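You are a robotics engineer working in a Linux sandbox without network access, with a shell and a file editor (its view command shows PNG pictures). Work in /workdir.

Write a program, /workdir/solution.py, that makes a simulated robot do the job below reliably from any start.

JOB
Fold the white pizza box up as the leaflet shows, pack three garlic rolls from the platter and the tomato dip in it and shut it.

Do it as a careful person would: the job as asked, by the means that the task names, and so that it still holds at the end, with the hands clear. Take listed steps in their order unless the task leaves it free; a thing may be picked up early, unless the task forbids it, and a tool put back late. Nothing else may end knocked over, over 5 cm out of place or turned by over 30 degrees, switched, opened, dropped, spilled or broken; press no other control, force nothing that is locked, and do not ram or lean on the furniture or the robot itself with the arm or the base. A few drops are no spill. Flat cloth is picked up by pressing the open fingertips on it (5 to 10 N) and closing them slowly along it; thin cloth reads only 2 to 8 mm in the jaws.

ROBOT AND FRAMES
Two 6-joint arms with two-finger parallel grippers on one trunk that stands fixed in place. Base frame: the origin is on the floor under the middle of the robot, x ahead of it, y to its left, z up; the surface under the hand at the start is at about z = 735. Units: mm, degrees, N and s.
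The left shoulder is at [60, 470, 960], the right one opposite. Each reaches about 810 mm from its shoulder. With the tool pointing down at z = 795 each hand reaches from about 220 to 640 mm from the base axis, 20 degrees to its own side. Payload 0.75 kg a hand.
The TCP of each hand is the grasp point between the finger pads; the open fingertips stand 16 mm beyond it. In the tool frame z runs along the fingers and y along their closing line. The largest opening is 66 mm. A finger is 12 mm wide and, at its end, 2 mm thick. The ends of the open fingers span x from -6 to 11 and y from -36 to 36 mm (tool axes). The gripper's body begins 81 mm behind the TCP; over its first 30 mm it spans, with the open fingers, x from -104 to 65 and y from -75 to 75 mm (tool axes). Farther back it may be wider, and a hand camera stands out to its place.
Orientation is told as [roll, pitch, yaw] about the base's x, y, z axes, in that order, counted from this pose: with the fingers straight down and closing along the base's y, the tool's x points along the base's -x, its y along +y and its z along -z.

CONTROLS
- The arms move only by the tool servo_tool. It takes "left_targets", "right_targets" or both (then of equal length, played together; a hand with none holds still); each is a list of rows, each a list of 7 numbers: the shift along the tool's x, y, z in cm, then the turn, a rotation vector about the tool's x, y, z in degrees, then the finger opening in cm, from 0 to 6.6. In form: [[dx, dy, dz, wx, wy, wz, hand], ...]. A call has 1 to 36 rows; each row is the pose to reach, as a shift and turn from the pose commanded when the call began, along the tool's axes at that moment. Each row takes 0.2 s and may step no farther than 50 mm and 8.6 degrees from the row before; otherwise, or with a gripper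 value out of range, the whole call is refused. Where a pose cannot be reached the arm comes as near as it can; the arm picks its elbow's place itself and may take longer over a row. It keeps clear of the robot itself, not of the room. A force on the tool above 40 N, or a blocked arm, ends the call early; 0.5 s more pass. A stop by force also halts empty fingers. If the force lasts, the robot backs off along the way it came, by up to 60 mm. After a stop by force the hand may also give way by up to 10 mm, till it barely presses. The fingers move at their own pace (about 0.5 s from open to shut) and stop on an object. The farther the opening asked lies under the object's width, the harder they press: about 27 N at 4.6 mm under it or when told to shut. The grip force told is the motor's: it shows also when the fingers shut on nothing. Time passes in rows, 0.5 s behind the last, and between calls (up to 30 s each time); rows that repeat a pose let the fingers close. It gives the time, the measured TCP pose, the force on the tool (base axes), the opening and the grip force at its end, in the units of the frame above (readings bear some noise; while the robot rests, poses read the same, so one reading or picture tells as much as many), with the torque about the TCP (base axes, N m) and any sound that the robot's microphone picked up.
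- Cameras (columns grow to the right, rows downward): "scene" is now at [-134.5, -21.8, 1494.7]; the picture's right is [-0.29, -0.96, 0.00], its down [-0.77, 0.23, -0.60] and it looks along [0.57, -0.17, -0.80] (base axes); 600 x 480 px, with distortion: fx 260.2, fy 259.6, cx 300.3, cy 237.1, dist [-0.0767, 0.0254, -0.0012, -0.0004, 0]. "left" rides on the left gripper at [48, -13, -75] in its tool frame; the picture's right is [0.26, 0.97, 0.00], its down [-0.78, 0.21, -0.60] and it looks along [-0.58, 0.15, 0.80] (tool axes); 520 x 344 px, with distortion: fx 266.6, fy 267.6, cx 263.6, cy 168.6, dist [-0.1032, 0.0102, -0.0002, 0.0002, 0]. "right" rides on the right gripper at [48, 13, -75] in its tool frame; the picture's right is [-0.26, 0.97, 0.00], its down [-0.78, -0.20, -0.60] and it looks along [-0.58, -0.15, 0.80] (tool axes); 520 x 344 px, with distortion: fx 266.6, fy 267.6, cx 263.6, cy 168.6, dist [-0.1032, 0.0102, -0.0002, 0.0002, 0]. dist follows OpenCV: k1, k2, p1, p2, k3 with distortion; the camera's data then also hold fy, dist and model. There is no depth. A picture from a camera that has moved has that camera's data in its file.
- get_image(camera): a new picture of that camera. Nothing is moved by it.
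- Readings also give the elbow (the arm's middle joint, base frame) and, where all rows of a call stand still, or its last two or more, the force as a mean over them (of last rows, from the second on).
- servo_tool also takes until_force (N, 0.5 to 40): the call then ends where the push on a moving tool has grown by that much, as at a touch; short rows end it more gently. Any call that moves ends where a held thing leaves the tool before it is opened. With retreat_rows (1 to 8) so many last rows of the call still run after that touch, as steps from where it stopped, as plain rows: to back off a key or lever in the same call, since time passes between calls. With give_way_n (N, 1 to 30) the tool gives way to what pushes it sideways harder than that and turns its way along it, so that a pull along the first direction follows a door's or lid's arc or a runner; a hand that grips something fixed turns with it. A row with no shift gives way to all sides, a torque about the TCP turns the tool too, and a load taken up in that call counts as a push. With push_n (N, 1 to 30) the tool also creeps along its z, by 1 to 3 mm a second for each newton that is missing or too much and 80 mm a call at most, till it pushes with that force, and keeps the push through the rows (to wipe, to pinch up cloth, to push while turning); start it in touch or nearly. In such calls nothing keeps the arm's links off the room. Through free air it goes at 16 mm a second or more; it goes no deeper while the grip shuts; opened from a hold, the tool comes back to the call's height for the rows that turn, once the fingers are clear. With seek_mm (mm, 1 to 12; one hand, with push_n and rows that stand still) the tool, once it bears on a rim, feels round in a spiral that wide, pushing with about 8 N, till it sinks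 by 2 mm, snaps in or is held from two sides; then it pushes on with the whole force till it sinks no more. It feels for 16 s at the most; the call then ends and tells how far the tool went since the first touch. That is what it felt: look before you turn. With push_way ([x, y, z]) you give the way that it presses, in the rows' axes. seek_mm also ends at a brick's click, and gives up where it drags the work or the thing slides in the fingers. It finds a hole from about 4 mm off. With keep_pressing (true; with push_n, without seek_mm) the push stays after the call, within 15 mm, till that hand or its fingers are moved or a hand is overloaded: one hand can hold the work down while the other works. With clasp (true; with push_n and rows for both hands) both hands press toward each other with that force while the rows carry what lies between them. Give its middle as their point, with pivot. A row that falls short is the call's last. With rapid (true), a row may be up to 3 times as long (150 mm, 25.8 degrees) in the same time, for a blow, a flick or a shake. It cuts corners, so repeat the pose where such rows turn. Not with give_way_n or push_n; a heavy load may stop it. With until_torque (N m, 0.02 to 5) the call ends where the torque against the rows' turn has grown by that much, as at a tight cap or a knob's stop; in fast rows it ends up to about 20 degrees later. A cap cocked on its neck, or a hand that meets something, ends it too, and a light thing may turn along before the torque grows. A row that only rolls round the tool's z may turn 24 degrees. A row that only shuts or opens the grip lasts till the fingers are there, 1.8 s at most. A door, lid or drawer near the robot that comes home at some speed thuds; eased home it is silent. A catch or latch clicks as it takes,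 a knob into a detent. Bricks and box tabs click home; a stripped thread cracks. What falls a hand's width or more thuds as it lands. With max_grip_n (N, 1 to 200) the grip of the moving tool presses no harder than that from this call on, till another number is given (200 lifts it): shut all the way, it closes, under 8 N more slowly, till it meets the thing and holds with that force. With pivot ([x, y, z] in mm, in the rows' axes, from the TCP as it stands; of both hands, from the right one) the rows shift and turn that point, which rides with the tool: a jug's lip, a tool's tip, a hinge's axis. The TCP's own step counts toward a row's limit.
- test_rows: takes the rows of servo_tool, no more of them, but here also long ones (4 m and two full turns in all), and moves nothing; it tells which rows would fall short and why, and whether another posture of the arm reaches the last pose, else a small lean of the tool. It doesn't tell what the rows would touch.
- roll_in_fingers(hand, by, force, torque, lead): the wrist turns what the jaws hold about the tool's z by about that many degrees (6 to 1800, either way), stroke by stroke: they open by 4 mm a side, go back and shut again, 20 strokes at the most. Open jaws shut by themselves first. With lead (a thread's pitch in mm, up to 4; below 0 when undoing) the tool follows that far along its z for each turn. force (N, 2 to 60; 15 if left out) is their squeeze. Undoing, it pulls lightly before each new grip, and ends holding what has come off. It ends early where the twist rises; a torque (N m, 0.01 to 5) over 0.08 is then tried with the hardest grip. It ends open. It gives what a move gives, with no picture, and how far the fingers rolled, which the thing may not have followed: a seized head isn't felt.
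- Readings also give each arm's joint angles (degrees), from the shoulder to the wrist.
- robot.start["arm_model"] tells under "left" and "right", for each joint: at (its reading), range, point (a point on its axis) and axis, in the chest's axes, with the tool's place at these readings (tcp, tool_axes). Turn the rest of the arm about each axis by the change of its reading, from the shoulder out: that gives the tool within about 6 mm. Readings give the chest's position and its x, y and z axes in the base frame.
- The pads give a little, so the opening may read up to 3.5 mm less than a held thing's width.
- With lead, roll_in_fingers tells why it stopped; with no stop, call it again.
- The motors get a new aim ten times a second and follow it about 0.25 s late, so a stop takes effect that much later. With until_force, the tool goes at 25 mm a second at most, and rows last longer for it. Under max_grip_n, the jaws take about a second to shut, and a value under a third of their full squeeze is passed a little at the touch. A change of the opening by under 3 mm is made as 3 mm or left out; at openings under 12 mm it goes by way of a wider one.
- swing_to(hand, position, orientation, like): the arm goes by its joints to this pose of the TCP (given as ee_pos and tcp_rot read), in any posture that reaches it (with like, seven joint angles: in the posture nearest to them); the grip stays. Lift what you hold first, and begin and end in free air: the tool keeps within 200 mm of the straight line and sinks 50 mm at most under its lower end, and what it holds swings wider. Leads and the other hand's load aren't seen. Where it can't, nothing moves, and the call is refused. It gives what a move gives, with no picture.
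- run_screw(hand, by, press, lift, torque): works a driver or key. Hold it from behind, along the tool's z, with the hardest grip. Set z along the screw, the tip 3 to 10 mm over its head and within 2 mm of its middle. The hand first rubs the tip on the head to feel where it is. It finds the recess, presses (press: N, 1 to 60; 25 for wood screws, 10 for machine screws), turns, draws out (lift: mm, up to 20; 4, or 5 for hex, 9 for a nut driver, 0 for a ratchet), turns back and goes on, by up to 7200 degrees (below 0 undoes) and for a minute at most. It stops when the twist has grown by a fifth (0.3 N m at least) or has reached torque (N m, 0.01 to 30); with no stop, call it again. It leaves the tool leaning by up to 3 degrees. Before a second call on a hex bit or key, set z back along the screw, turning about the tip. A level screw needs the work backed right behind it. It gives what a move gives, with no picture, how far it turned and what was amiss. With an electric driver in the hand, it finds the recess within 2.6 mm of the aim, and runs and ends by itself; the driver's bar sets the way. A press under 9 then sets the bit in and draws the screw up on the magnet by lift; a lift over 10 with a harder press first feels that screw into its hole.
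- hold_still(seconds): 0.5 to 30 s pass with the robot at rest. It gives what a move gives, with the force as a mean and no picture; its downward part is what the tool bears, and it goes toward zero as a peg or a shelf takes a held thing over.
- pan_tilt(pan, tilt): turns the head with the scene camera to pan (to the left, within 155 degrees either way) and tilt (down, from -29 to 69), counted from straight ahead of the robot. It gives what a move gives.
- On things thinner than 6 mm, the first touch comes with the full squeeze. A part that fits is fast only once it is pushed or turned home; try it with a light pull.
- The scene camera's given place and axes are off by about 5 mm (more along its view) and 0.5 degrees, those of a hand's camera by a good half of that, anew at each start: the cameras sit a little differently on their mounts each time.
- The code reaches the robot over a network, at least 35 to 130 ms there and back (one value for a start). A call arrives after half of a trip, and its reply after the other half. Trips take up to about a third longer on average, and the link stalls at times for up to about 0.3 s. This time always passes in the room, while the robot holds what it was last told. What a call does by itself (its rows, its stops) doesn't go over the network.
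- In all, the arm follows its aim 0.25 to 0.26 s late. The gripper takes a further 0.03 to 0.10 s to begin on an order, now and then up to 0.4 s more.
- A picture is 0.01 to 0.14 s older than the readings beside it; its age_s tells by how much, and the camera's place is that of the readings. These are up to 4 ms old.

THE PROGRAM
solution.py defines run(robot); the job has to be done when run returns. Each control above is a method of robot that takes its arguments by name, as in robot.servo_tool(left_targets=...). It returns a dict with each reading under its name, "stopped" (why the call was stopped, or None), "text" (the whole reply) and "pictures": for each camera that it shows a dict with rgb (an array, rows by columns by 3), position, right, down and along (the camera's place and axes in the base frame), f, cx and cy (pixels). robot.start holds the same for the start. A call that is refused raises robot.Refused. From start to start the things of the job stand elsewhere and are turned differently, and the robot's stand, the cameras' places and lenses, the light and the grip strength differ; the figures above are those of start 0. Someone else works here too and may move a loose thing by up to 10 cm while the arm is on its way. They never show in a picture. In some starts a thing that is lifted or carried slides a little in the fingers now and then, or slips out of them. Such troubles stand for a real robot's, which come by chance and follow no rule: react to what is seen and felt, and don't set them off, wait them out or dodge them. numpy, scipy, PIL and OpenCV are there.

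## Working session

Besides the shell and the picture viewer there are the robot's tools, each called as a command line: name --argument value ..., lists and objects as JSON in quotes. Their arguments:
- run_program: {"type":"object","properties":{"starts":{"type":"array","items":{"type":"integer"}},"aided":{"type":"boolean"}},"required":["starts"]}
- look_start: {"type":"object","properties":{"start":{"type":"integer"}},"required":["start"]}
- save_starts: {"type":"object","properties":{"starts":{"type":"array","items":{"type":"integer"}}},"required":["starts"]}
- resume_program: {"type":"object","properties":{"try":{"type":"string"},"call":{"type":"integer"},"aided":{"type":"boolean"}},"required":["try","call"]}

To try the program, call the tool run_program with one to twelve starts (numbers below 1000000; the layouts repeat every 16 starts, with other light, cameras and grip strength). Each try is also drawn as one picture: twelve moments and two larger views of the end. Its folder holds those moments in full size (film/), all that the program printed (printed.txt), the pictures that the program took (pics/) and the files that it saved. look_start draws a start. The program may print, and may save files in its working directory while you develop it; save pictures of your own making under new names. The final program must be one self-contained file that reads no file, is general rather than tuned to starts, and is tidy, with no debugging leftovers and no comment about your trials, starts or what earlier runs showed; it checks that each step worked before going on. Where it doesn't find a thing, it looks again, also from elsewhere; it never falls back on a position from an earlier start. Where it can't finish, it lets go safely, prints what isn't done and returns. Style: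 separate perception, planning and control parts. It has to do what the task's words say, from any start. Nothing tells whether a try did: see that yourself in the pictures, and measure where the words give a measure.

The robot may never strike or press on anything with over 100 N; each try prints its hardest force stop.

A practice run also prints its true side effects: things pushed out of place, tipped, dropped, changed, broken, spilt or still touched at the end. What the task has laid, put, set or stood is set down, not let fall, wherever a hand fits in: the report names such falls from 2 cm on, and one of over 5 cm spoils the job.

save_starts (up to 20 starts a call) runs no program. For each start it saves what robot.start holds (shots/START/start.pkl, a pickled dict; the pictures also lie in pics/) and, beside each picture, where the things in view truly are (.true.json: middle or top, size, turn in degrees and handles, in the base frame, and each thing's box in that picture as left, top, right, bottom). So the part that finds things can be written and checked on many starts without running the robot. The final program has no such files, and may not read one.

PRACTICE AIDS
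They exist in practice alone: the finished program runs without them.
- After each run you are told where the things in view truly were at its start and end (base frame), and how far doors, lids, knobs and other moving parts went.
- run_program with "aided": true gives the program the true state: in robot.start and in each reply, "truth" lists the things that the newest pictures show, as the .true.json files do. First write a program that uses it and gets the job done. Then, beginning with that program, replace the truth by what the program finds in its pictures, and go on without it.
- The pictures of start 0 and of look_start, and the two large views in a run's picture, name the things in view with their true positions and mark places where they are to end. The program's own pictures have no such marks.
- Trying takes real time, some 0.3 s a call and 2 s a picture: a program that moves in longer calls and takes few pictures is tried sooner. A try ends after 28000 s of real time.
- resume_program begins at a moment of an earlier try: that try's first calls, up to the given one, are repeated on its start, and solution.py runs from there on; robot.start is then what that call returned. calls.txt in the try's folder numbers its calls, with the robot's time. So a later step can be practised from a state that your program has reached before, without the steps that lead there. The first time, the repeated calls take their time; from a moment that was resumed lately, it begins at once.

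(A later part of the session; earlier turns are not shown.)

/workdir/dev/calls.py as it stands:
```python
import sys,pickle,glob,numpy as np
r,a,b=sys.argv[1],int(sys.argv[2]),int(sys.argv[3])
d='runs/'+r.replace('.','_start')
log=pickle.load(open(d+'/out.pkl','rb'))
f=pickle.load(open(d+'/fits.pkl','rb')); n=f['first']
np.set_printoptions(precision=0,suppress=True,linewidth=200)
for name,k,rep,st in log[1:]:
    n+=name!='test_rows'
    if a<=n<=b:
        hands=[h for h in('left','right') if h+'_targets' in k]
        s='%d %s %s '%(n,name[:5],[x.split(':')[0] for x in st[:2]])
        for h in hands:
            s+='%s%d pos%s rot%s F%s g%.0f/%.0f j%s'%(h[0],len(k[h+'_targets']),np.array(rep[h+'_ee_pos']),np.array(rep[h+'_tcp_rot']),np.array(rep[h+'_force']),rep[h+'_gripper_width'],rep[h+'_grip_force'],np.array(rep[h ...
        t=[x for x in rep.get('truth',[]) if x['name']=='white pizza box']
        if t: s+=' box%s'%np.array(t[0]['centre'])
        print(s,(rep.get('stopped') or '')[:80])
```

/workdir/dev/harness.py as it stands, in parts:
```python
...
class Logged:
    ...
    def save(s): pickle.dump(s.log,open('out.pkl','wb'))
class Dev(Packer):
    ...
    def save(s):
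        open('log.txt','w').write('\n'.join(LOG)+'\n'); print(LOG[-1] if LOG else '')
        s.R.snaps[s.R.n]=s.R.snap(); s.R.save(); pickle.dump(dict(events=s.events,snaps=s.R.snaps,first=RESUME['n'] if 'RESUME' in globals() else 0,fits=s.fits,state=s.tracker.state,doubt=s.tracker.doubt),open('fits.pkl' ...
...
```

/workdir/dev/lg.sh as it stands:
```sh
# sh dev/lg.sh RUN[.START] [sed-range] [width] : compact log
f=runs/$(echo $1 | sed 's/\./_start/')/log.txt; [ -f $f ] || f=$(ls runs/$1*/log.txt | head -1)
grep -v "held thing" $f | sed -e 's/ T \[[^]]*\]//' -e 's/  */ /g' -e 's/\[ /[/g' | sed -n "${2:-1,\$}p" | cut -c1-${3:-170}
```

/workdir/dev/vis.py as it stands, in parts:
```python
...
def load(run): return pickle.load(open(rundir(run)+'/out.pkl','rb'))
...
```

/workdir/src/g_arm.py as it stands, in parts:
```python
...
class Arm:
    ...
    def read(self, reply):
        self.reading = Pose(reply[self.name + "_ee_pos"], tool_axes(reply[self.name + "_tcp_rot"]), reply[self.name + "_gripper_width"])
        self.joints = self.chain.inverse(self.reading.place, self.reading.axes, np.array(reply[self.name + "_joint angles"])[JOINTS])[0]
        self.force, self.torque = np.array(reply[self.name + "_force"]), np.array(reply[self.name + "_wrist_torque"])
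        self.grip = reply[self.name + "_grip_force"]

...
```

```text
truly, at the end (base frame, mm): white pizza box middle [385.0, 205.0, 736.0], turned 180.0 degrees; white pizza box wall top middle [385.0, 284.0, 789.0], turned to 94.1 degrees (shut 90.0, open 0.0); white pizza box right lid wing middle [311.0, 201.0, 768.0], turned to 99.7 degrees (shut 90.0, open 0.0); white pizza box right side middle [303.0, 205.0, 763.0], turned to 89.8 degrees (shut 90.0, open 0.0); white pizza box lid middle [385.0, 198.0, 788.0], turned to 93.4 degrees (shut 90.0, open 0.0); white pizza box lid flap middle [385.0, 276.0, 764.0], turned to 86.3 degrees (shut 90.0, open 0.0); white pizza box inner wall middle [385.0, 280.0, 763.0], turned to 85.2 degrees (shut 90.0, open 0.0); white pizza box front wall middle [385.0, 287.0, 763.0], turned to 89.5 degrees (shut 90.0, open 0.0); white pizza box back wall middle [385.0, 123.0, 763.0], turned to 87.7 degrees (shut 90.0, open 0.0); white pizza box left side middle [466.0, 205.0, 763.0], turned to 89.8 degrees (shut 90.0, open 0.0); platter middle [408.0, -308.0, 741.0], turned -96.0 degrees
truly, parts that move: white pizza box right side turns from 90 (shut) to 0 (open) degrees: -0 at the start, -0 to 160.8 on the way, 89.8 at the end; white pizza box right back ear turns from 90 (shut) to 0 (open) degrees: 0 at the start, -70.4 to 161 on the way, 89.5 at the end; white pizza box right front ear turns from 90 (shut) to 0 (open) degrees: -0 at the start, -77.3 to 160.3 on the way, 89.6 at the end; white pizza box back wall turns from 90 (shut) to 0 (open) degrees: -0 at the start, -1.3 to 90.5 on the way, 87.7 at the end; white pizza box front wall turns from 90 (shut) to 0 (open) degrees: -0 at the start, -0.1 to 90.5 on the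 way, 89.5 at the end; white pizza box right lid wing turns from 90 (shut) to 0 (open) degrees: 0 at the start, 0 to 172 on the way, 99.7 at the end; white pizza box wall top turns from 90 (shut) to 0 (open) degrees: -0 at the start, -0.1 to 97.4 on the way, 94.1 at the end; white pizza box inner wall turns from 90 (shut) to 0 (open) degrees: -0 at the start, -0.1 to 110.7 on the way, 85.2 at the end
565 1089s DONE tip [-78  66 143] F [ 3 -2 -1] T [-0.  -0.1  0. ] g 66/0 | (385,205,0) F=90 T=94 I=85 B=88 L=93 P=86 Sf=90 Eff=90 Ebf~90 Wf~99 Sn=90 Efn~90 Ebn=90 Wn=100

start 39: the program ran to its end; ended at 1107 s after 594 calls; force stops 1, the hardest at 47 N; side effects: none; picture: runs/045_start39/film.png
truly, at the start (base frame, mm): white pizza box middle [381.0, 132.0, 736.0], turned -147.0 degrees; garlic roll middle [330.0, -322.0, 760.0], turned -156.0 degrees; white pizza box inside top [382.0, 131.0, 738.0], turned -147.0 degrees; garlic roll middle [476.0, -259.0, 760.0], turned -76.0 degrees; garlic roll middle [403.0, -290.0, 760.0], turned -116.0 degrees; tomato dip middle [550.0, -227.0, 760.0], turned -66.0 degrees; white pizza box right back ear middle [350.0, -17.0, 736.0], turned to 0.0 degrees (shut 90.0, open 0.0); white pizza box right side middle [291.0, 73.0, 736.0], turned to -0.0 degrees (shut 90.0, open 0.0); white pizza box back wall middle [441.0, 42.0, 736.0], turned to -0.0 degrees (shut 90.0, open 0.0); white pizza box right lid wing middle [418.0, -101.0, 736.0], turned to 0.0 degrees (shut 90.0, open 0.0); white pizza box right front ear middle [232.0, 162.0, 736.0], turned to -0.0 degrees (shut 90.0, open 0.0); white pizza box lid middle [498.0, -44.0, 736.0], turned to 0.0 degrees (shut 90.0, open 0.0); white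 pizza box front wall middle [322.0, 222.0, 736.0], turned to -0.0 degrees (shut 90.0, open 0.0); platter middle [440.0, -275.0, 741.0], turned -66.0 degrees; white pizza box left back ear middle [531.0, 102.0, 736.0], turned to 0.0 degrees (shut 90.0, open 0.0); white pizza box left side middle [472.0, 192.0, 736.0], turned to -0.0 degrees (shut 90.0, open 0.0)
truly, at the end (base frame, mm): white pizza box middle [385.0, 203.0, 736.0], turned 179.0 degrees; white pizza box wall top middle [387.0, 281.0, 789.0], turned to 94.6 degrees (shut 90.0, open 0.0); white pizza box right lid wing middle [311.0, 200.0, 766.0], turned to 99.5 degrees (shut 90.0, open 0.0); white pizza box right side middle [304.0, 204.0, 763.0], turned to 89.8 degrees (shut 90.0, open 0.0); white pizza box lid middle [385.0, 196.0, 786.0], turned to 94.6 degrees (shut 90.0, open 0.0); white pizza box inner wall middle [387.0, 277.0, 763.0], turned to 84.6 degrees (shut 90.0, open 0.0); white pizza box front wall middle [387.0, 285.0, 763.0], turned to 89.5 degrees (shut 90.0, open 0.0); white pizza box lid flap middle [387.0, 273.0, 761.0], turned to 85.1 degrees (shut 90.0, open 0.0); white pizza box back wall middle [384.0, 120.0, 763.0], turned to 87.8 degrees (shut 90.0, open 0.0); white pizza box left side middle [467.0, 201.0, 763.0], turned to 89.8 degrees (shut 90.0, open 0.0); platter middle [440.0, -275.0, 741.0], turned -66.0 degrees
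truly, parts that move: white pizza box right back ear turns from 90 (shut) to 0 (open) degrees: 0 at the start, -78.9 to 162.7 on the way, 89.5 at the end; white pizza box right side turns from 90 (shut) to 0 (open) degrees: -0 at the start, -0 to 161.6 on the way, 89.8 at the end; white pizza box back wall turns from 90 (shut) to 0 (open) degrees: -0 at the start, -6.9 to 90.5 on the way, 87.8 at the end; white pizza box right lid wing turns from 90 (shut) to 0 (open) degrees: 0 at the start, 0 to 172 on the way, 99.5 at the end; white pizza box right front ear turns from 90 (shut) to 0 (open) degrees: -0 at the start, -78.9 to 163.7 on the way, 89.6 at the end; white pizza box lid turns from 90 (shut) to 0 (open) degrees: 0 at the start, -0.5 to 94.7 on the way, 94.6 at the end; white pizza box front wall turns from 90 (shut) to 0 (open) degrees: -0 at the start, -0.1 to 90.5 on the way, 89.5 at the end; white pizza box left back ear turns from 90 (shut) to 0 (open) degrees: 0 at the start, -78.4 to 162.2 on the way, 89.5 at the end
594 1104s DONE tip [-82  66 143] F [ 2 -2  0] T [-0. -0.  0.] g 66/0 | (385,203,-1) F=90 T=95 I=85 B=88 L=95 P=85 Sf=90 Eff=90 Ebf~90 Wf~100 Sn=90 Efn~90 Ebn=90 Wn=100

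start 42: the program ran to its end; ended at 1085 s after 564 calls; force stops 1, the hardest at 41 N; side effects: none; picture: runs/045_start42/film.png
truly, at the start (base frame, mm): white pizza box middle [342.0, 153.0, 736.0], turned -148.0 degrees; garlic roll middle [376.0, -377.0, 760.0], turned -8.0 degrees; white pizza box inside top [343.0, 152.0, 738.0], turned -148.0 degrees; garlic roll middle [430.0, -437.0, 760.0], turned -48.0 degrees; garlic roll middle [323.0, -317.0, 760.0], turned 32.0 degrees; tomato dip middle [270.0, -258.0, 760.0], turned 42.0 degrees; white pizza box right back ear middle [307.0, 5.0, 736.0], turned to 0.0 degrees (shut 90.0, open 0.0); white pizza box right lid wing middle [372.0, -81.0, 736.0], turned to 0.0 degrees (shut 90.0, open 0.0); white pizza box right side middle [250.0, 96.0, 736.0], turned to -0.0 degrees (shut 90.0, open 0.0); white pizza box back wall middle [399.0, 61.0, 736.0], turned to -0.0 degrees (shut 90.0, open 0.0); white pizza box lid middle [453.0, -27.0, 736.0], turned to 0.0 degrees (shut 90.0, open 0.0); platter middle [350.0, -347.0, 741.0], turned 42.0 degrees; white pizza box lid flap middle [504.0, -111.0, 736.0], turned to 0.0 degrees (shut 90.0, open 0.0); white pizza box right front ear middle [194.0, 188.0, 736.0], turned to -0.0 degrees (shut 90.0, open 0.0); white pizza box left back ear middle [490.0, 118.0, 736.0], turned to 0.0 degrees (shut 90.0, open 0.0); white pizza box left lid wing middle [538.0, 21.0, 736.0], turned to 0.0 degrees (shut 90.0, open 0.0)
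truly, at the end (base frame, mm): white pizza box middle [386.0, 201.0, 736.0], turned 180.0 degrees; white pizza box wall top middle [386.0, 279.0, 789.0], turned to 94.4 degrees (shut 90.0, open 0.0); white pizza box right lid wing middle [312.0, 197.0, 769.0], turned to 99.8 degrees (shut 90.0, open 0.0); white pizza box right side middle [304.0, 201.0, 763.0], turned to 89.8 degrees (shut 90.0, open 0.0); white pizza box lid middle [386.0, 194.0, 789.0], turned to 92.7 degrees (shut 90.0, open 0.0); white pizza box lid flap middle [386.0, 271.0, 767.0], turned to 87.1 degrees (shut 90.0, open 0.0); white pizza box inner wall middle [386.0, 275.0, 763.0], turned to 84.8 degrees (shut 90.0, open 0.0); white pizza box front wall middle [386.0, 283.0, 763.0], turned to 89.5 degrees (shut 90.0, open 0.0); white pizza box back wall middle [386.0, 118.0, 763.0], turned to 87.7 degrees (shut 90.0, open 0.0); white pizza box left side middle [468.0, 200.0, 763.0], turned to 89.8 degrees (shut 90.0, open 0.0); platter middle [350.0, -347.0, 741.0], turned 42.0 degrees; pizza box leaflet middle [709.0, 95.0, 868.0], turned -85.0 degrees; small wash basket middle [645.0, 500.0, 785.0], turned -86.0 degrees; blue t-shirt middle [635.0, 522.0, 783.0], its own corners (two of the hem, then the upper outer ends) [[541.0, 507.0, 742.0], [645.0, 542.0, 741.0], [565.0, 386.0, 751.0], [562.0, 577.0, 740.0]], the middle of its top edge [749.0, 497.0, 743.0], 12% lying open
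truly, parts that move: white pizza box right back ear turns from 90 (shut) to 0 (open) degrees: 0 at the start, -78.9 to 162.6 on the way, 89.5 at the end; white pizza box right lid wing turns from 90 (shut) to 0 (open) degrees: 0 at the start, 0 to 172 on the way, 99.8 at the end; white pizza box right side turns from 90 (shut) to 0 (open) degrees: -0 at the start, -0 to 161.7 on the way, 89.8 at the end; white pizza box back wall turns from 90 (shut) to 0 (open) degrees: -0 at the start, -1.8 to 90.5 on the way, 87.7 at the end; white pizza box lid turns from 90 (shut) to 0 (open) degrees: 0 at the start, -0.6 to 92.7 on the way, 92.7 at the end; white pizza box lid flap turns from 90 (shut) to 0 (open) degrees: 0 at the start, 0 to 108.6 on the way, 87.1 at the end; white pizza box right front ear turns from 90 (shut) to 0 (open) degrees: -0 at the start, -78.9 to 161.2 on the way, 90.1 at the end; white pizza box left back ear turns from 90 (shut) to 0 (open) degrees: 0 at the start, -78.9 to 161.9 on the way, 89.5 at the end
564 1082s DONE tip [-75  63 145] F [ 3 -2 -1] T [-0.1  0.   0.1] g 66/0 | (386,201,0) F=90 T=94 I=85 B=88 L=93 P=87 Sf=90 Eff=90 Ebf~90 Wf~98 Sn=90 Efn~90 Ebn=90 Wn=100

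start 36: the program ran to its end; ended at 1080 s after 566 calls; force stops 1, the hardest at 44 N; side effects: none; picture: runs/045_start36/film.png
truly, at the start (base frame, mm): white pizza box middle [407.0, 174.0, 736.0], turned -178.0 degrees; garlic roll middle [378.0, -264.0, 760.0], turned -163.0 degrees; white pizza box inside top [407.0, 172.0, 738.0], turned -178.0 degrees; garlic roll middle [452.0, -295.0, 760.0], turned -123.0 degrees; garlic roll middle [305.0, -232.0, 760.0], turned 157.0 degrees; tomato dip middle [526.0, -326.0, 760.0], turned -113.0 degrees; platter middle [415.0, -279.0, 741.0], turned -113.0 degrees; white pizza box right back ear middle [303.0, 62.0, 736.0], turned to 0.0 degrees (shut 90.0, open 0.0); white pizza box right lid wing middle [318.0, -45.0, 736.0], turned to 0.0 degrees (shut 90.0, open 0.0); white pizza box lid flap middle [419.0, -136.0, 736.0], turned to 0.0 degrees (shut 90.0, open 0.0); white pizza box back wall middle [411.0, 65.0, 736.0], turned to -0.0 degrees (shut 90.0, open 0.0); white pizza box right side middle [299.0, 169.0, 736.0], turned to -0.0 degrees (shut 90.0, open 0.0); white pizza box lid middle [415.0, -37.0, 736.0], turned to 0.0 degrees (shut 90.0, open 0.0); white pizza box left back ear middle [519.0, 71.0, 736.0], turned to 0.0 degrees (shut 90.0, open 0.0); white pizza box left lid wing middle [513.0, -37.0, 736.0], turned to 0.0 degrees (shut 90.0, open 0.0); white pizza box right front ear middle [295.0, 277.0, 736.0], turned to -0.0 degrees (shut 90.0, open 0.0)
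truly, at the end (base frame, mm): white pizza box middle [386.0, 206.0, 736.0], turned 179.0 degrees; white pizza box wall top middle [388.0, 284.0, 789.0], turned to 94.1 degrees (shut 90.0, open 0.0); white pizza box right lid wing middle [313.0, 203.0, 769.0], turned to 99.6 degrees (shut 90.0, open 0.0); white pizza box right side middle [305.0, 207.0, 763.0], turned to 89.8 degrees (shut 90.0, open 0.0); white pizza box lid middle [386.0, 199.0, 789.0], turned to 92.8 degrees (shut 90.0, open 0.0); white pizza box lid flap middle [388.0, 276.0, 766.0], turned to 87.0 degrees (shut 90.0, open 0.0); white pizza box inner wall middle [388.0, 280.0, 763.0], turned to 85.1 degrees (shut 90.0, open 0.0); white pizza box front wall middle [388.0, 287.0, 763.0], turned to 89.5 degrees (shut 90.0, open 0.0); white pizza box back wall middle [385.0, 123.0, 763.0], turned to 87.7 degrees (shut 90.0, open 0.0); white pizza box left side middle [468.0, 204.0, 763.0], turned to 89.8 degrees (shut 90.0, open 0.0); platter middle [415.0, -279.0, 741.0], turned -113.0 degrees
truly, parts that move: white pizza box right back ear turns from 90 (shut) to 0 (open) degrees: 0 at the start, -78.9 to 161.6 on the way, 89.5 at the end; white pizza box right lid wing turns from 90 (shut) to 0 (open) degrees: 0 at the start, 0 to 172 on the way, 99.6 at the end; white pizza box lid flap turns from 90 (shut) to 0 (open) degrees: 0 at the start, 0 to 118.3 on the way, 87 at the end; white pizza box back wall turns from 90 (shut) to 0 (open) degrees: -0 at the start, -5.2 to 90.5 on the way, 87.7 at the end; white pizza box right side turns from 90 (shut) to 0 (open) degrees: -0 at the start, -0 to 162 on the way, 89.8 at the end; white pizza box lid turns from 90 (shut) to 0 (open) degrees: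 0 at the start, -0.5 to 92.8 on the way, 92.8 at the end; white pizza box left back ear turns from 90 (shut) to 0 (open) degrees: 0 at the start, -78.9 to 162.4 on the way, 89.5 at the end; white pizza box left lid wing turns from 90 (shut) to 0 (open) degrees: 0 at the start, 0 to 172 on the way, 99.9 at the end
566 1077s DONE tip [-83  65 142] F [ 2 -2  0] T [-0. -0.  0.] g 66/0 | (386,206,-1) F=90 T=94 I=85 B=88 L=93 P=87 Sf=90 Eff=90 Ebf~90 Wf~100 Sn=90 Efn~90 Ebn=90 Wn=100
```

```bash
cd /workdir; for s in 45 47; do sh dev/lg.sh 045.$s | sed -n '/^## 4/,/^## 5/p' | cut -c1-175 | sed 's/ Sf.*//' | sed -n '2,70p'; echo; done
```

```text
212 405s inspect fit 123 0.91 d(-5,0,1) | (405,188,9) I=12
215 412s hold tip [0 -49 4] F [8 9 24] g 0/24 | (403,188,9) I=12
220 418s scoop fit 119 0.89 d(-5,1,0) | (403,187,9) I=12
221 419s scoop tip [-7 157 48] F [1 1 -3] g 66/0 | (403,187,9) F=7 T=3 I=17
222 421s scoop tip [-7 146 67] F [3 2 -4] g 66/0 | (403,187,9) F=15 T=7 I=22
223 422s scoop tip [-6 133 80] F [-1 4 -2] g 66/0 | (403,187,9) F=26 T=8 I=24
224 423s scoop tip [-2 114 94] F [0 3 -1] g 66/0 | (403,187,9) F=42 T=8 I=24
225 425s scoop tip [-2 95 103] F [0 3 -2] g 66/0 | (403,187,9) F=57 T=8 I=23
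226 426s scoop tip [-1 72 107] F [0 2 -1] g 66/0 | (403,187,9) F=72 T=7 I=22
227 428s scoop tip [0 51 105] F [-1 2 2] g 66/0 | (403,186,9) F=87 T=7 I=21
228 429s scoop tip [2 41 98] F [-3 4 6] g 66/0 | (402,186,9) F=90 T=12 I=29
229 430s scoop tip [2 33 89] F [-2 2 6] g 66/0 | (402,186,9) F=90 T=32 I=34
230 431s scoop tip [2 28 79] F [-3 2 6] g 66/0 | (402,186,9) F=90 T=55 I=34
231 432s scoop tip [2 28 65] F [-3 1 5] g 66/0 | (402,186,9) F=90 T=85 I=31
232 433s scoop tip [3 27 57] F [-4 1 5] g 66/0 | (402,186,9) F=90 T=97 I=31
236 439s inspect fit 149 0.81 d(-4,1,-0) !I=23 | (402,186,9) F=50 T=48 I=16
239 447s roll tip [-2 128 69] F [-2 1 1] g 57/0 | (402,186,9) F=50 T=48 I=16
240 448s roll tip [-3 103 66] F [-1 2 1] g 57/0 | (402,186,9) F=61 T=55 I=16
241 450s roll tip [-3 87 60] F [-2 2 2] g 57/0 | (402,186,9) F=70 T=61 I=17
242 451s roll tip [0 70 57] F [-2 2 1] g 51/0 | (402,186,9) F=80 T=66 I=19
243 453s roll tip [1 63 50] F [-2 2 2] g 51/0 | (402,186,9) F=87 T=73 I=20
244 454s roll tip [2 60 43] F [-3 3 2] g 48/1 | (402,186,9) F=90 T=82 I=22
245 455s roll tip [3 60 37] F [-3 1 2] g 48/0 | (402,186,9) F=90 T=89 I=24
246 456s roll tip [5 63 30] F [-1 2 4] g 43/1 | (402,186,9) F=90 T=96 I=28
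247 457s roll tip [6 66 24] F [0 2 7] g 36/2 | (402,186,9) F=90 T=98 I=38
250 460s roll tip [3 67 18] F [4 1 2] g 34/3 | (402,186,9) F=90 T=98 I=47
253 463s roll tip [2 69 14] F [2 2 6] g 29/3 | (402,186,9) F=90 T=98 I=56
256 466s shut tip [1 71 13] F [3 0 5] g 26/3 | (402,186,9) F=90 T=98 I=60
257 468s shut tip [1 73 13] F [3 -1 -2] g 23/16 | (402,186,9) F=89 T=93 I=68
258 470s shut tip [1 78 15] F [1 0 -2] g 13/12 | (402,185,9) F=89 T=71 I=103
259 471s shut tip [1 80 14] F [2 0 -1] g 8/30 | (402,185,9) F=90 T=70 I=110
260 472s shut tip [1 80 14] F [2 0 0] g 8/30 | (402,185,9) F=90 T=70 I=110
261 474s sink tip [1 80 14] F [6 -5 7] g 9/16 | (402,185,9) F=90 T=70 I=110
262 476s shut tip [-1 72 9] F [-5 4 3] g 26/1 | (402,185,9) F=90 T=70 I=109
263 477s shut tip [-2 75 7] F [3 -1 -2] g 19/0 | (402,185,8) F=90 T=70 I=109
264 479s shut tip [-1 79 9] F [0 0 0] g 10/2 | (402,185,8) F=90 T=69 I=109
265 480s shut tip [-1 79 9] F [4 -2 -1] g 8/23 | (402,185,8) F=90 T=70 I=110
266 482s shut tip [-1 79 9] F [5 -2 0] g 8/22 | (402,185,8) F=90 T=70 I=110
267 484s sink tip [-1 79 8] F [4 -4 6] g 9/16 | (402,185,8) F=90 T=70 I=110
271 489s inspect fit 100 0.97 d(-5,2,1) !T=91 !I=89 | (402,185,8) F=90 T=70 I=109
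274 499s hold tip [-5 69 57] F [-4 2 31] g 0/22 | (402,185,8) F=90 T=70 I=108
277 504s inspect fit 112 0.90 d(-6,2,1) !T=94 !I=92 | (402,185,8) F=90 T=70 I=108
280 514s hold tip [-5 71 57] F [-6 6 32] g 0/23 | (402,185,8) F=90 T=69 I=109
283 519s inspect fit 111 0.77 d(-9,26,1) !F=84 !T=91 !I=89 | (402,185,8) F=52 T=58 I=60
286 531s hold tip [-5 97 51] F [0 2 26] g 0/24 | (402,185,8) F=48 T=74 I=46
289 536s inspect fit 113 0.67 d(-6,7,-0) | (402,185,9) F=52 T=50 I=60
293 547s FAILED fold the front wall and lock the inner wall: the tabs of the inner wall did not click in tip [-52 137 201] F [1 -1 -2] g 66/0 | (402,176,9) F=51 T=50 I=60

241 455s inspect fit 121 0.89 d(-4,-1,0) | (401,181,7) I=12
244 462s hold tip [-2 -48 4] F [8 9 26] g 0/20 | (401,181,7) I=12
249 468s scoop fit 122 0.91 d(-4,0,0) | (401,180,7) I=12
250 469s scoop tip [-4 157 49] F [2 1 -4] g 66/0 | (401,180,7) F=7 T=4 I=18
251 471s scoop tip [-3 146 69] F [3 2 -3] g 66/0 | (401,180,7) F=14 T=8 I=24
252 472s scoop tip [-2 134 81] F [0 4 -2] g 66/0 | (401,180,7) F=24 T=10 I=27
253 474s scoop tip [1 115 95] F [-1 3 -1] g 66/0 | (400,180,7) F=40 T=10 I=27
254 475s scoop tip [2 94 104] F [-1 3 -1] g 66/0 | (400,180,7) F=56 T=9 I=26
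255 476s scoop tip [3 71 109] F [-1 1 -2] g 66/0 | (400,180,7) F=73 T=7 I=22
256 478s scoop tip [4 49 107] F [-2 3 3] g 66/0 | (400,180,7) F=87 T=7 I=22
257 479s scoop tip [4 39 99] F [-2 4 6] g 66/0 | (400,180,7) F=90 T=12 I=29
258 480s scoop tip [4 31 90] F [-2 2 6] g 65/0 | (400,180,7) F=90 T=31 I=35
259 481s scoop tip [4 26 80] F [-2 2 5] g 65/0 | (400,180,7) F=90 T=52 I=35
260 482s scoop tip [4 26 65] F [-3 1 5] g 65/0 | (400,180,7) F=90 T=82 I=33
261 483s scoop tip [4 26 58] F [-4 1 6] g 65/0 | (400,180,7) F=90 T=96 I=32
265 489s inspect fit 103 0.87 d(-4,-0,0) | (400,180,7) F=50 T=48 I=16
268 498s roll tip [-3 129 67] F [-2 1 1] g 57/0 | (400,179,7) F=50 T=48 I=16
269 499s roll tip [-3 103 64] F [-3 2 2] g 57/0 | (400,179,7) F=60 T=56 I=17
270 500s roll tip [-3 87 58] F [-2 1 2] g 57/0 | (400,179,7) F=69 T=62 I=18
271 501s roll tip [-2 71 54] F [-2 1 2] g 50/0 | (400,179,7) F=79 T=69 I=21
272 502s roll tip [-1 63 48] F [-2 3 2] g 50/0 | (400,179,7) F=86 T=76 I=22
273 504s roll tip [0 61 40] F [-3 2 2] g 50/0 | (400,179,7) F=90 T=84 I=24
274 505s roll tip [0 61 35] F [-3 2 3] g 46/0 | (400,179,7) F=90 T=91 I=26
275 506s roll tip [1 62 26] F [1 -1 4] g 43/1 | (400,179,7) F=90 T=97 I=32
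278 509s roll tip [-1 65 21] F [2 0 3] g 37/4 | (400,179,7) F=90 T=98 I=42
281 513s roll tip [-1 66 17] F [0 -1 2] g 35/0 | (400,179,7) F=90 T=97 I=48
282 514s roll tip [-1 68 14] F [-3 2 4] g 30/1 | (400,179,7) F=90 T=97 I=55
283 516s shut tip [-1 71 14] F [-3 3 4] g 25/12 | (400,178,7) F=90 T=97 I=61
284 517s shut tip [0 71 14] F [0 0 2] g 24/22 | (400,178,7) F=89 T=96 I=63
285 518s shut tip [0 73 14] F [1 -2 -3] g 22/23 | (400,178,7) F=89 T=91 I=72
286 520s shut tip [0 74 14] F [2 -2 -2] g 19/20 | (400,178,7) F=89 T=83 I=83
287 522s shut tip [0 75 14] F [2 -4 -3] g 18/18 | (400,178,7) F=89 T=80 I=87
288 523s shut tip [0 71 11] F [-3 3 3] g 26/1 | (400,178,7) F=88 T=85 I=75
289 524s shut tip [0 73 12] F [2 -1 3] g 21/11 | (400,178,7) F=89 T=85 I=81
290 526s shut tip [1 77 12] F [0 2 1] g 11/8 | (400,178,7) F=90 T=70 I=107
291 528s shut tip [0 78 12] F [2 -1 -2] g 8/25 | (400,178,7) F=90 T=70 I=110
292 529s shut tip [0 78 12] F [2 -2 -1] g 8/25 | (400,178,7) F=90 T=70 I=110
293 531s sink tip [0 79 11] F [5 -5 7] g 8/15 | (400,178,7) F=90 T=71 I=109
297 536s inspect fit 103 0.91 d(-4,2,-0) !T=91 !I=89 | (400,178,7) F=90 T=70 I=109
300 546s hold tip [-4 69 56] F [-3 3 32] g 0/20 | (400,178,7) F=90 T=70 I=108
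303 551s inspect fit 101 0.82 d(-4,1,-0) !T=91 !I=89 | (400,178,7) F=90 T=70 I=108
306 562s hold tip [-5 70 57] F [-1 0 28] g 0/20 | (400,178,7) F=90 T=70 I=108
309 566s inspect fit 102 0.84 d(-5,2,-0) !T=91 !I=89 | (400,178,7) F=90 T=70 I=108
312 576s hold tip [-3 70 56] F [-2 3 31] g 0/18 | (400,178,7) F=90 T=70 I=108
315 581s inspect fit 108 0.85 d(-4,1,-0) !T=91 !I=89 | (400,178,7) F=90 T=70 I=107
## 5 crease the wings and the flap n=317 t=592
```

```bash
cd /workdir; for d in runs/04[345]_start*; do r=$(echo $d | sed 's/runs\///; s/_start/./'); echo -n "$r: "; sh dev/lg.sh $r | sed -n '/^## 4/,/^## 5/p' | python3 -c "
import sys,re
out=[];L=sys.stdin.read().split('\n')
for i,l in enumerate(L):
    if 'SOUND' in l: out.append('CLICK'*l.count('click'))
    m=re.search(r'(shut|sink|roll|hold) tip \[(.*?)\] F \[(.*?)\] g (\S+) .* T=(\d+) I=(\d+)',l)
    if m and (m[1]!='roll' or 'roll' not in L[i+1]): t=m[2].split(); out.append('%s y%s z%s f%s g%s %s/%s'%(m[1][1] if m[1]!='shut' else '',t[1],t[2],m[3].split()[2],m[4],m[5],m[6]))
print(' |'.join(out[:13]))"; done | grep -E "y" | cut -c1-400
```

```text
043.11: o y68 z13 f4 g28/2 68/88 | y70 z12 f2 g26/3 68/92 | y73 z11 f0 g18/3 67/102 | y77 z11 f0 g13/0 66/110 | y78 z11 f-2 g8/25 65/115 | y78 z11 f-2 g8/26 65/115 |i y78 z11 f15 g8/26 65/115 | y70 z9 f0 g25/1 59/102 | y74 z8 f-2 g20/1 60/109 | y77 z9 f-4 g10/1 61/117 | y78 z9 f1 g8/22 62/118 | y78 z9 f0 g8/22 62/118 |i y78 z9 f0 g8/22 62/118
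043.13: o y67 z15 f4 g30/1 98/53 | y69 z14 f2 g25/4 98/59 | y71 z15 f2 g23/12 96/65 | y71 z15 f0 g22/19 93/68 | y72 z15 f0 g21/17 90/73 | y71 z15 f-1 g21/17 90/73 |i y72 z14 f22 g21/21 89/74 | y69 z8 f0 g27/3 91/69 | y71 z8 f-2 g21/9 83/83 | y75 z10 f-3 g13/10 70/105 | y77 z9 f-3 g8/18 71/109 | y77 z9 f-4 g8/19 71/109 |i y77 z7 f-1 g8/18 73/108
043.20: o y72 z11 f4 g29/1 97/58 | y74 z11 f0 g25/3 97/62 | y76 z11 f-1 g21/12 86/78 | y81 z11 f0 g9/3 80/101 | y81 z12 f-2 g8/33 79/101 | y81 z12 f-7 g8/33 79/101 |i y81 z11 f14 g8/33 79/101 | y73 z11 f1 g26/0 80/99 |CLICKCLICK | y78 z8 f-2 g19/0 80/99 | y81 z10 f-2 g10/2 81/98 | y81 z10 f0 g8/27 82/99 | y82 z9 f-1 g8/27 82/99
043.3: o y70 z10 f3 g30/1 98/59 | y72 z11 f0 g25/4 95/66 | y75 z14 f8 g18/4 79/88 | y79 z14 f4 g10/3 70/109 | y79 z14 f1 g8/26 71/110 | y79 z14 f0 g8/25 70/110 |i y79 z14 f21 g8/26 72/108 | y71 z10 f0 g26/0 76/103 | y74 z9 f-2 g20/0 77/102 | y79 z9 f-4 g11/1 78/102 | y79 z9 f0 g8/33 78/102 | y80 z9 f0 g8/33 78/102 |i y79 z9 f5 g8/33 78/102
043.7: o y68 z13 f4 g29/2 98/55 | y70 z14 f1 g26/7 98/60 | y72 z13 f-1 g23/15 93/69 | y74 z14 f-2 g17/17 78/90 | y79 z14 f-4 g8/25 71/109 | y79 z14 f-3 g8/25 71/109 |i y79 z14 f21 g8/24 76/105 | y72 z11 f0 g26/0 78/102 | y75 z8 f-2 g19/0 78/101 |CLICKCLICK | y79 z8 f-2 g10/1 80/100 | y79 z8 f-1 g8/26 80/100 | y79 z9 f0 g8/26 80/100
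043.8: o y65 z11 f7 g30/3 98/56 | y67 z11 f5 g27/4 98/60 | y69 z11 f2 g24/17 92/69 | y73 z12 f0 g16/27 72/99 | y76 z12 f2 g8/19 70/110 | y76 z12 f0 g8/19 70/110 |CLICKCLICK |i y76 z10 f24 g8/19 80/100
044.16: o y66 z10 f4 g28/1 98/59 | y68 z10 f1 g26/2 93/67 | y71 z10 f-4 g21/10 84/82 | y76 z12 f-1 g9/3 79/102 | y76 z12 f0 g8/32 79/101 | y76 z12 f-3 g8/32 79/101 |i y76 z12 f10 g8/17 80/101 | y68 z11 f1 g26/1 80/99 |CLICKCLICK | y72 z9 f-1 g19/0 80/99 | y76 z9 f0 g10/1 80/99 | y76 z9 f-1 g8/24 81/99 | y76 z9 f0 g8/24 81/99
044.17: o y74 z12 f2 g30/1 97/58 | y77 z12 f2 g25/7 97/63 | y79 z12 f1 g20/9 83/82 | y83 z12 f2 g10/2 79/100 |CLICKCLICK | y84 z13 f1 g8/33 80/100 | y84 z13 f-2 g8/33 80/100
044.18: o y91 z14 f11 g31/3 7/18 | y90 z16 f12 g28/4 7/16 | y94 z15 f9 g26/20 7/17 | y93 z15 f5 g26/33 7/17 | y94 z14 f4 g26/33 7/18 | y95 z14 f2 g26/33 7/18 | y96 z13 f17 g28/8 9/20 | y96 z14 f13 g26/23 9/19 | y97 z13 f8 g26/33 9/19 | y99 z12 f5 g26/33 9/21 | y98 z12 f4 g26/33 9/21
044.21: o y67 z14 f6 g29/2 53/103 | y68 z13 f3 g26/2 54/106 | y71 z12 f1 g19/2 54/113 | y75 z11 f-1 g11/4 56/120 | y76 z11 f-5 g8/26 58/121 | y76 z11 f-5 g8/26 59/121 |i y76 z11 f11 g8/17 60/120 | y68 z9 f1 g26/2 48/110 | y71 z8 f-4 g18/2 50/119 | y76 z8 f4 g8/27 59/120 | y76 z8 f-6 g8/27 59/120 | y76 z8 f-6 g8/27 59/120 |i y76 z8 f11 g8/17 60/120
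044.22: o y64 z12 f3 g30/1 97/58 | y66 z12 f0 g25/5 97/63 | y67 z12 f-2 g22/15 88/75 | y72 z12 f0 g12/10 70/106 | y74 z12 f-5 g8/27 72/108 | y74 z12 f-7 g8/26 72/108 |i y74 z12 f9 g8/18 73/108 | y69 z9 f2 g26/0 76/103 | y71 z5 f-2 g19/0 76/103 | y74 z8 f-2 g10/1 79/101 | y74 z8 f0 g8/30 79/102 | y74 z8 f0 g8/30 79/102 |i y74 z8 f14 g8/17 80/100
044.24: o y65 z11 f3 g28/1 76/81 | y67 z11 f0 g25/1 76/85 | y70 z10 f0 g18/1 76/94 | y74 z10 f0 g10/2 69/109 | y75 z10 f1 g8/25 72/108 | y74 z10 f0 g8/24 72/109 |i y75 z10 f12 g8/25 72/109 | y66 z9 f1 g26/0 71/108 | y69 z6 f-1 g20/0 71/108 | y74 z7 f-3 g10/2 71/108 | y75 z7 f-1 g8/28 72/108 | y75 z7 f0 g8/29 72/109 |i y75 z7 f11 g8/17 72/108
044.25: o y66 z13 f3 g30/3 37/116 | y68 z14 f2 g25/3 34/123 | y70 z14 f6 g20/3 42/122 | y74 z13 f3 g11/10 52/123 | y75 z13 f-1 g8/33 58/122 | y75 z13 f-2 g8/34 58/121 |i y76 z13 f12 g8/18 59/120 | y68 z9 f2 g24/2 46/115 | y70 z8 f1 g19/2 48/119 | y75 z7 f-3 g11/6 56/121 | y76 z8 f-4 g8/23 58/121 | y76 z8 f-6 g8/23 59/121 |i y76 z8 f13 g8/22 59/120
044.27: o y68 z14 f3 g30/1 96/57 | y71 z14 f3 g24/12 96/64 | y72 z14 f5 g21/17 88/75 | y77 z14 f5 g10/5 69/109 | y77 z14 f-1 g8/27 73/107 | y78 z13 f-3 g8/26 73/107 |i y79 z13 f9 g8/18 73/107 | y71 z12 f1 g26/0 74/105 | y73 z10 f-1 g19/1 76/103 | y78 z10 f0 g10/2 76/103 | y78 z10 f-1 g8/26 77/103 | y78 z10 f0 g8/25 77/103 |i y78 z10 f11 g8/17 77/103
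044.28: o y71 z13 f3 g28/3 34/122 | y71 z12 f4 g27/3 33/124 | y74 z12 f2 g20/3 43/123 | y80 z12 f5 g8/20 59/120 | y80 z12 f2 g8/19 59/120 | y80 z12 f-4 g8/20 59/120 |i y80 z12 f6 g8/16 60/120 | y71 z9 f2 g26/5 47/112 | y76 z8 f2 g17/2 51/119 | y80 z8 f2 g8/20 59/120 | y80 z8 f-4 g8/19 59/120 | y80 z8 f-6 g8/20 59/120 |i y80 z7 f10 g8/16 60/120
044.29: o y70 z15 f6 g29/3 38/115 | y72 z14 f3 g26/2 35/122 | y75 z13 f4 g18/4 44/123 | y78 z13 f3 g12/10 52/123 | y79 z13 f-4 g8/28 58/122 | y79 z13 f-3 g8/29 58/121 |i y79 z13 f8 g8/16 60/120 | y72 z10 f1 g25/4 46/114 | y75 z9 f2 g19/1 49/119 | y79 z9 f5 g11/3 56/120 | y80 z9 f0 g8/25 58/121 | y80 z9 f-1 g8/24 59/121 |i y80 z9 f8 g8/16 60/120
044.30: o y61 z16 f13 g41/30 13/111 | y61 z13 f6 g40/30 8/118 | y61 z13 f2 g39/30 8/119 | y61 z13 f0 g39/30 8/119 | y62 z13 f0 g40/30 8/118 | y61 z13 f0 g39/30 8/118 | y61 z13 f9 g39/28 5/122 | y61 z12 f6 g39/28 6/121 | y61 z12 f0 g39/28 6/121 | y61 z12 f0 g39/29 8/120 | y61 z12 f0 g39/29 8/120 |o y63 z22 f19 g43/26 3/118 | y63 z21 f10 g42/31 3/120
044.31: o y71 z12 f4 g29/1 97/58 | y72 z12 f2 g25/3 97/62 | y74 z12 f0 g21/11 86/78 | y79 z13 f2 g11/3 80/99 |CLICKCLICK | y79 z12 f-1 g8/32 81/99 | y79 z12 f-2 g8/32 81/99
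045.34: o y67 z10 f3 g31/0 97/58 | y68 z9 f0 g26/7 97/63 | y71 z10 f-2 g20/7 82/84 |CLICKCLICK | y75 z10 f1 g10/3 80/99 | y77 z10 f-4 g8/26 81/99 | y77 z11 f-6 g8/26 81/99
045.35: o y71 z11 f4 g29/2 97/57 | y73 z11 f0 g26/4 97/62 | y74 z11 f2 g22/15 89/74 | y79 z12 f1 g13/16 71/104 | y81 z12 f0 g8/33 69/111 | y81 z12 f-1 g8/33 69/111 |i y81 z11 f13 g8/18 72/108 | y72 z8 f1 g27/0 74/105 | y76 z6 f-1 g20/0 76/103 | y80 z8 f-3 g10/0 76/103 | y81 z8 f-1 g8/33 77/103 | y81 z8 f-1 g8/33 77/103 |i y81 z7 f11 g8/17 77/103
045.36: o y71 z13 f5 g29/2 98/56 | y73 z13 f4 g25/5 97/61 | y75 z13 f0 g22/16 91/71 | y77 z14 f0 g16/20 77/92 | y81 z14 f-1 g9/17 70/110 | y81 z14 f-3 g9/18 70/110 |i y81 z14 f12 g9/18 72/108 | y75 z10 f2 g26/0 76/103 | y78 z7 f-1 g20/0 77/102 | y81 z10 f-3 g10/2 79/101 | y81 z10 f-1 g8/24 79/101 | y81 z10 f0 g8/25 79/101 |i y81 z9 f9 g9/17 80/101
045.37: o y67 z10 f3 g28/3 97/60 | y68 z10 f1 g26/7 97/63 | y71 z10 f-2 g20/10 83/83 | y75 z11 f1 g10/3 78/101 | y76 z11 f0 g8/22 80/101 | y76 z11 f-1 g8/23 80/101 |i y76 z11 f7 g8/18 80/100 | y68 z10 f1 g26/1 80/99 |CLICKCLICK | y71 z9 f-1 g19/1 80/99 | y75 z8 f-4 g11/2 80/99 | y76 z8 f-1 g8/29 81/99 | y76 z8 f0 g8/29 81/99
045.39: o y67 z12 f5 g28/2 98/57 | y68 z12 f2 g26/7 97/60 | y69 z12 f5 g23/26 95/66 | y72 z13 f1 g18/25 82/85 | y77 z13 f2 g8/28 71/109 | y77 z13 f0 g8/28 71/109 |i y76 z13 f10 g8/18 72/108 | y68 z8 f2 g26/1 76/103 | y72 z7 f-3 g19/1 78/101 | y76 z6 f0 g10/1 78/101 | y76 z7 f0 g8/25 79/101 | y76 z7 f-1 g8/25 79/101 |i y76 z6 f12 g8/25 79/101
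045.41: o y66 z13 f4 g30/1 98/56 | y69 z12 f2 g25/6 97/61 | y70 z13 f3 g23/13 92/70 | y72 z13 f-1 g18/17 79/89 | y76 z14 f-1 g8/22 71/109 | y76 z14 f-2 g8/22 71/109 |i y77 z13 f9 g9/14 77/104 | y70 z9 f1 g26/0 78/102 | y73 z8 f-1 g19/0 78/101 | y76 z8 f-4 g10/2 80/100 | y77 z8 f0 g8/24 80/100 | y77 z8 f0 g8/24 80/100 |CLICKCLICK
045.42: o y68 z12 f5 g30/2 98/56 | y70 z11 f5 g23/16 92/70 | y71 z12 f-5 g22/13 87/76 | y74 z12 f-5 g16/14 75/96 | y78 z12 f-4 g9/13 71/110 | y78 z12 f-4 g9/13 71/110 |i y78 z12 f12 g9/14 72/108 | y69 z10 f3 g26/2 76/103 | y72 z8 f-2 g20/1 77/102 | y77 z7 f0 g10/2 78/101 | y78 z8 f0 g8/24 79/102 | y78 z8 f0 g8/23 79/102 |i y78 z8 f11 g9/15 79/101
045.43: o y68 z15 f5 g29/1 97/56 | y70 z14 f1 g25/2 97/62 | y72 z15 f0 g21/16 90/73 | y77 z15 f5 g10/4 69/109 | y78 z15 f2 g8/27 71/110 | y78 z15 f-2 g8/27 71/110 |i y78 z15 f8 g8/17 71/109 | y69 z11 f2 g27/0 70/109 | y73 z10 f0 g19/2 73/95 | y77 z10 f3 g10/2 76/103 | y78 z10 f-1 g8/32 78/103 | y77 z10 f-4 g8/33 78/103 |i y78 z9 f12 g8/18 78/102
045.44: o y72 z12 f3 g28/2 98/58 | y74 z11 f3 g27/2 95/63 | y76 z11 f-2 g21/13 86/79 | y82 z12 f2 g11/2 79/100 |CLICKCLICK | y82 z12 f1 g8/32 81/100 | y82 z12 f-4 g8/32 81/100
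045.45: o y69 z14 f6 g29/3 98/56 | y71 z13 f5 g26/3 98/60 | y73 z13 f-2 g23/16 93/68 | y78 z15 f-2 g13/12 71/103 | y80 z14 f-1 g8/30 70/110 | y80 z14 f0 g8/30 70/110 |i y80 z14 f7 g9/16 70/110 | y72 z9 f3 g26/1 70/109 | y75 z7 f-2 g19/0 70/109 | y79 z9 f0 g10/2 69/109 | y79 z9 f-1 g8/23 70/110 | y79 z9 f0 g8/22 70/110 |i y79 z8 f6 g9/16 70/110
045.46: o y65 z14 f4 g29/2 98/56 | y67 z13 f5 g24/24 96/64 | y68 z13 f-1 g23/18 93/68 | y75 z14 f7 g8/27 71/110 | y75 z14 f4 g8/26 71/109 | y75 z14 f1 g8/26 71/110 |i y75 z14 f10 g8/17 72/109 | y67 z10 f2 g26/2 76/103 | y70 z8 f-1 g19/0 78/101 | y74 z8 f-3 g11/2 78/101 | y75 z8 f0 g8/33 79/101 | y75 z8 f0 g8/33 79/101 |i y76 z8 f10 g8/17 80/101
045.47: o y68 z14 f4 g30/1 97/55 | y71 z14 f4 g25/12 97/61 | y71 z14 f2 g24/22 96/63 | y73 z14 f-3 g22/23 91/72 | y74 z14 f-2 g19/20 83/83 | y75 z14 f-3 g18/18 80/87 | y71 z11 f3 g26/1 85/75 | y73 z12 f3 g21/11 85/81 | y77 z12 f1 g11/8 70/107 | y78 z12 f-2 g8/25 70/110 | y78 z12 f-1 g8/25 70/110 |i y79 z11 f7 g8/15 71/109 |o y69 z56 f32 g0/20 70/108
```

```bash
cd /workdir; cat dev/vis.py | head -40; python3 dev/calls.py 045.45 266 290 | grep get_i; python3 - <<'E'
import pickle
from PIL import Image
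log=pickle.load(open('/workdir/runs/045_start45/out.pkl','rb'))
idx=[i for i,l in enumerate(log) if l[0]=='get_image' and l[1]['camera']=='left']
print(idx)
S=Image.new('RGB',(1560,688))
for k,i in enumerate([idx[1],idx[6],217,271,277,283]):
    i=min(idx,key=lambda j:abs(j-i)); S.paste(Image.fromarray(log[i][2]['pictures']['left']['rgb']),(k%3*520,k//3*344))
S.save('/workdir/tmp/a.jpg',quality=90)
E
```

```text
import sys,pickle,json,glob,time
for f in sorted(glob.glob("src/*.py"))+["dev/harness.py"]: exec(compile(open(f).read(),f,"exec"))
from PIL import Image
def rundir(run): return (glob.glob('runs/'+run.replace('.','_start')) or sorted(glob.glob(f'runs/{run}*')))[-1]
def load(run): return pickle.load(open(rundir(run)+'/out.pkl','rb'))
def draw(view,box,s=1.5,txt='',crop=None,flip=False):
    im=(255*(view.rgb/255)**.75).astype(np.uint8); im=cv2.resize(im,None,fx=s,fy=s,interpolation=cv2.INTER_CUBIC)
    if box is not None:
        S=Sight(box,view); uv=(view.project(S.points)+.5)*s-.5
        for m,c in((S.outline,(255,0,0)),(S.dark,(0,200,0)),(S.rim,(0,80,255))):
            for u,v in uv[m]:
                if abs(u)<5000 and abs(v)<5000: cv2.circle(im,(int(u*16),int(v*16)),14,c,-1,cv2.LINE_AA,4)
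    if crop: im=np.ascontiguousarray(im[int(crop[1]*s):int(crop[3]*s),int(crop[0]*s):int(crop[2]*s)])
    if flip: im=np.ascontiguousarray(im[::-1,::-1])
    cv2.putText(im,txt,(3,14),0,.5,(255,255,0)); return im
def sheet(ims,n,name='tmp/a.jpg'):
    H=max(i.shape[0] for i in ims); W=max(i.shape[1] for i in ims); ims=[np.pad(i,((0,H-i.shape[0]),(0,W-i.shape[1]),(0,0))) for i in ims]
    while len(ims)%n: ims.append(ims[0]*0)
    Image.fromarray(np.vstack([np.hstack(ims[i:i+n]) for i in range(0,len(ims),n)])).save(name,quality=88)
271 get_i ['view', 'classified']  box[402. 185. 736.] 
277 get_i ['view', 'classified']  box[402. 185. 736.] 
283 get_i ['view', 'classified']  box[402. 185. 736.] 
289 get_i ['view', 'classified']  box[402. 185. 736.] 
[2, 4, 11, 19, 21, 30, 32, 41, 43, 52, 55, 66, 76, 85, 88, 99, 109, 118, 121, 125, 145, 147, 158, 164, 176, 187, 198, 209, 212, 216, 236, 271, 277, 283, 289]
```

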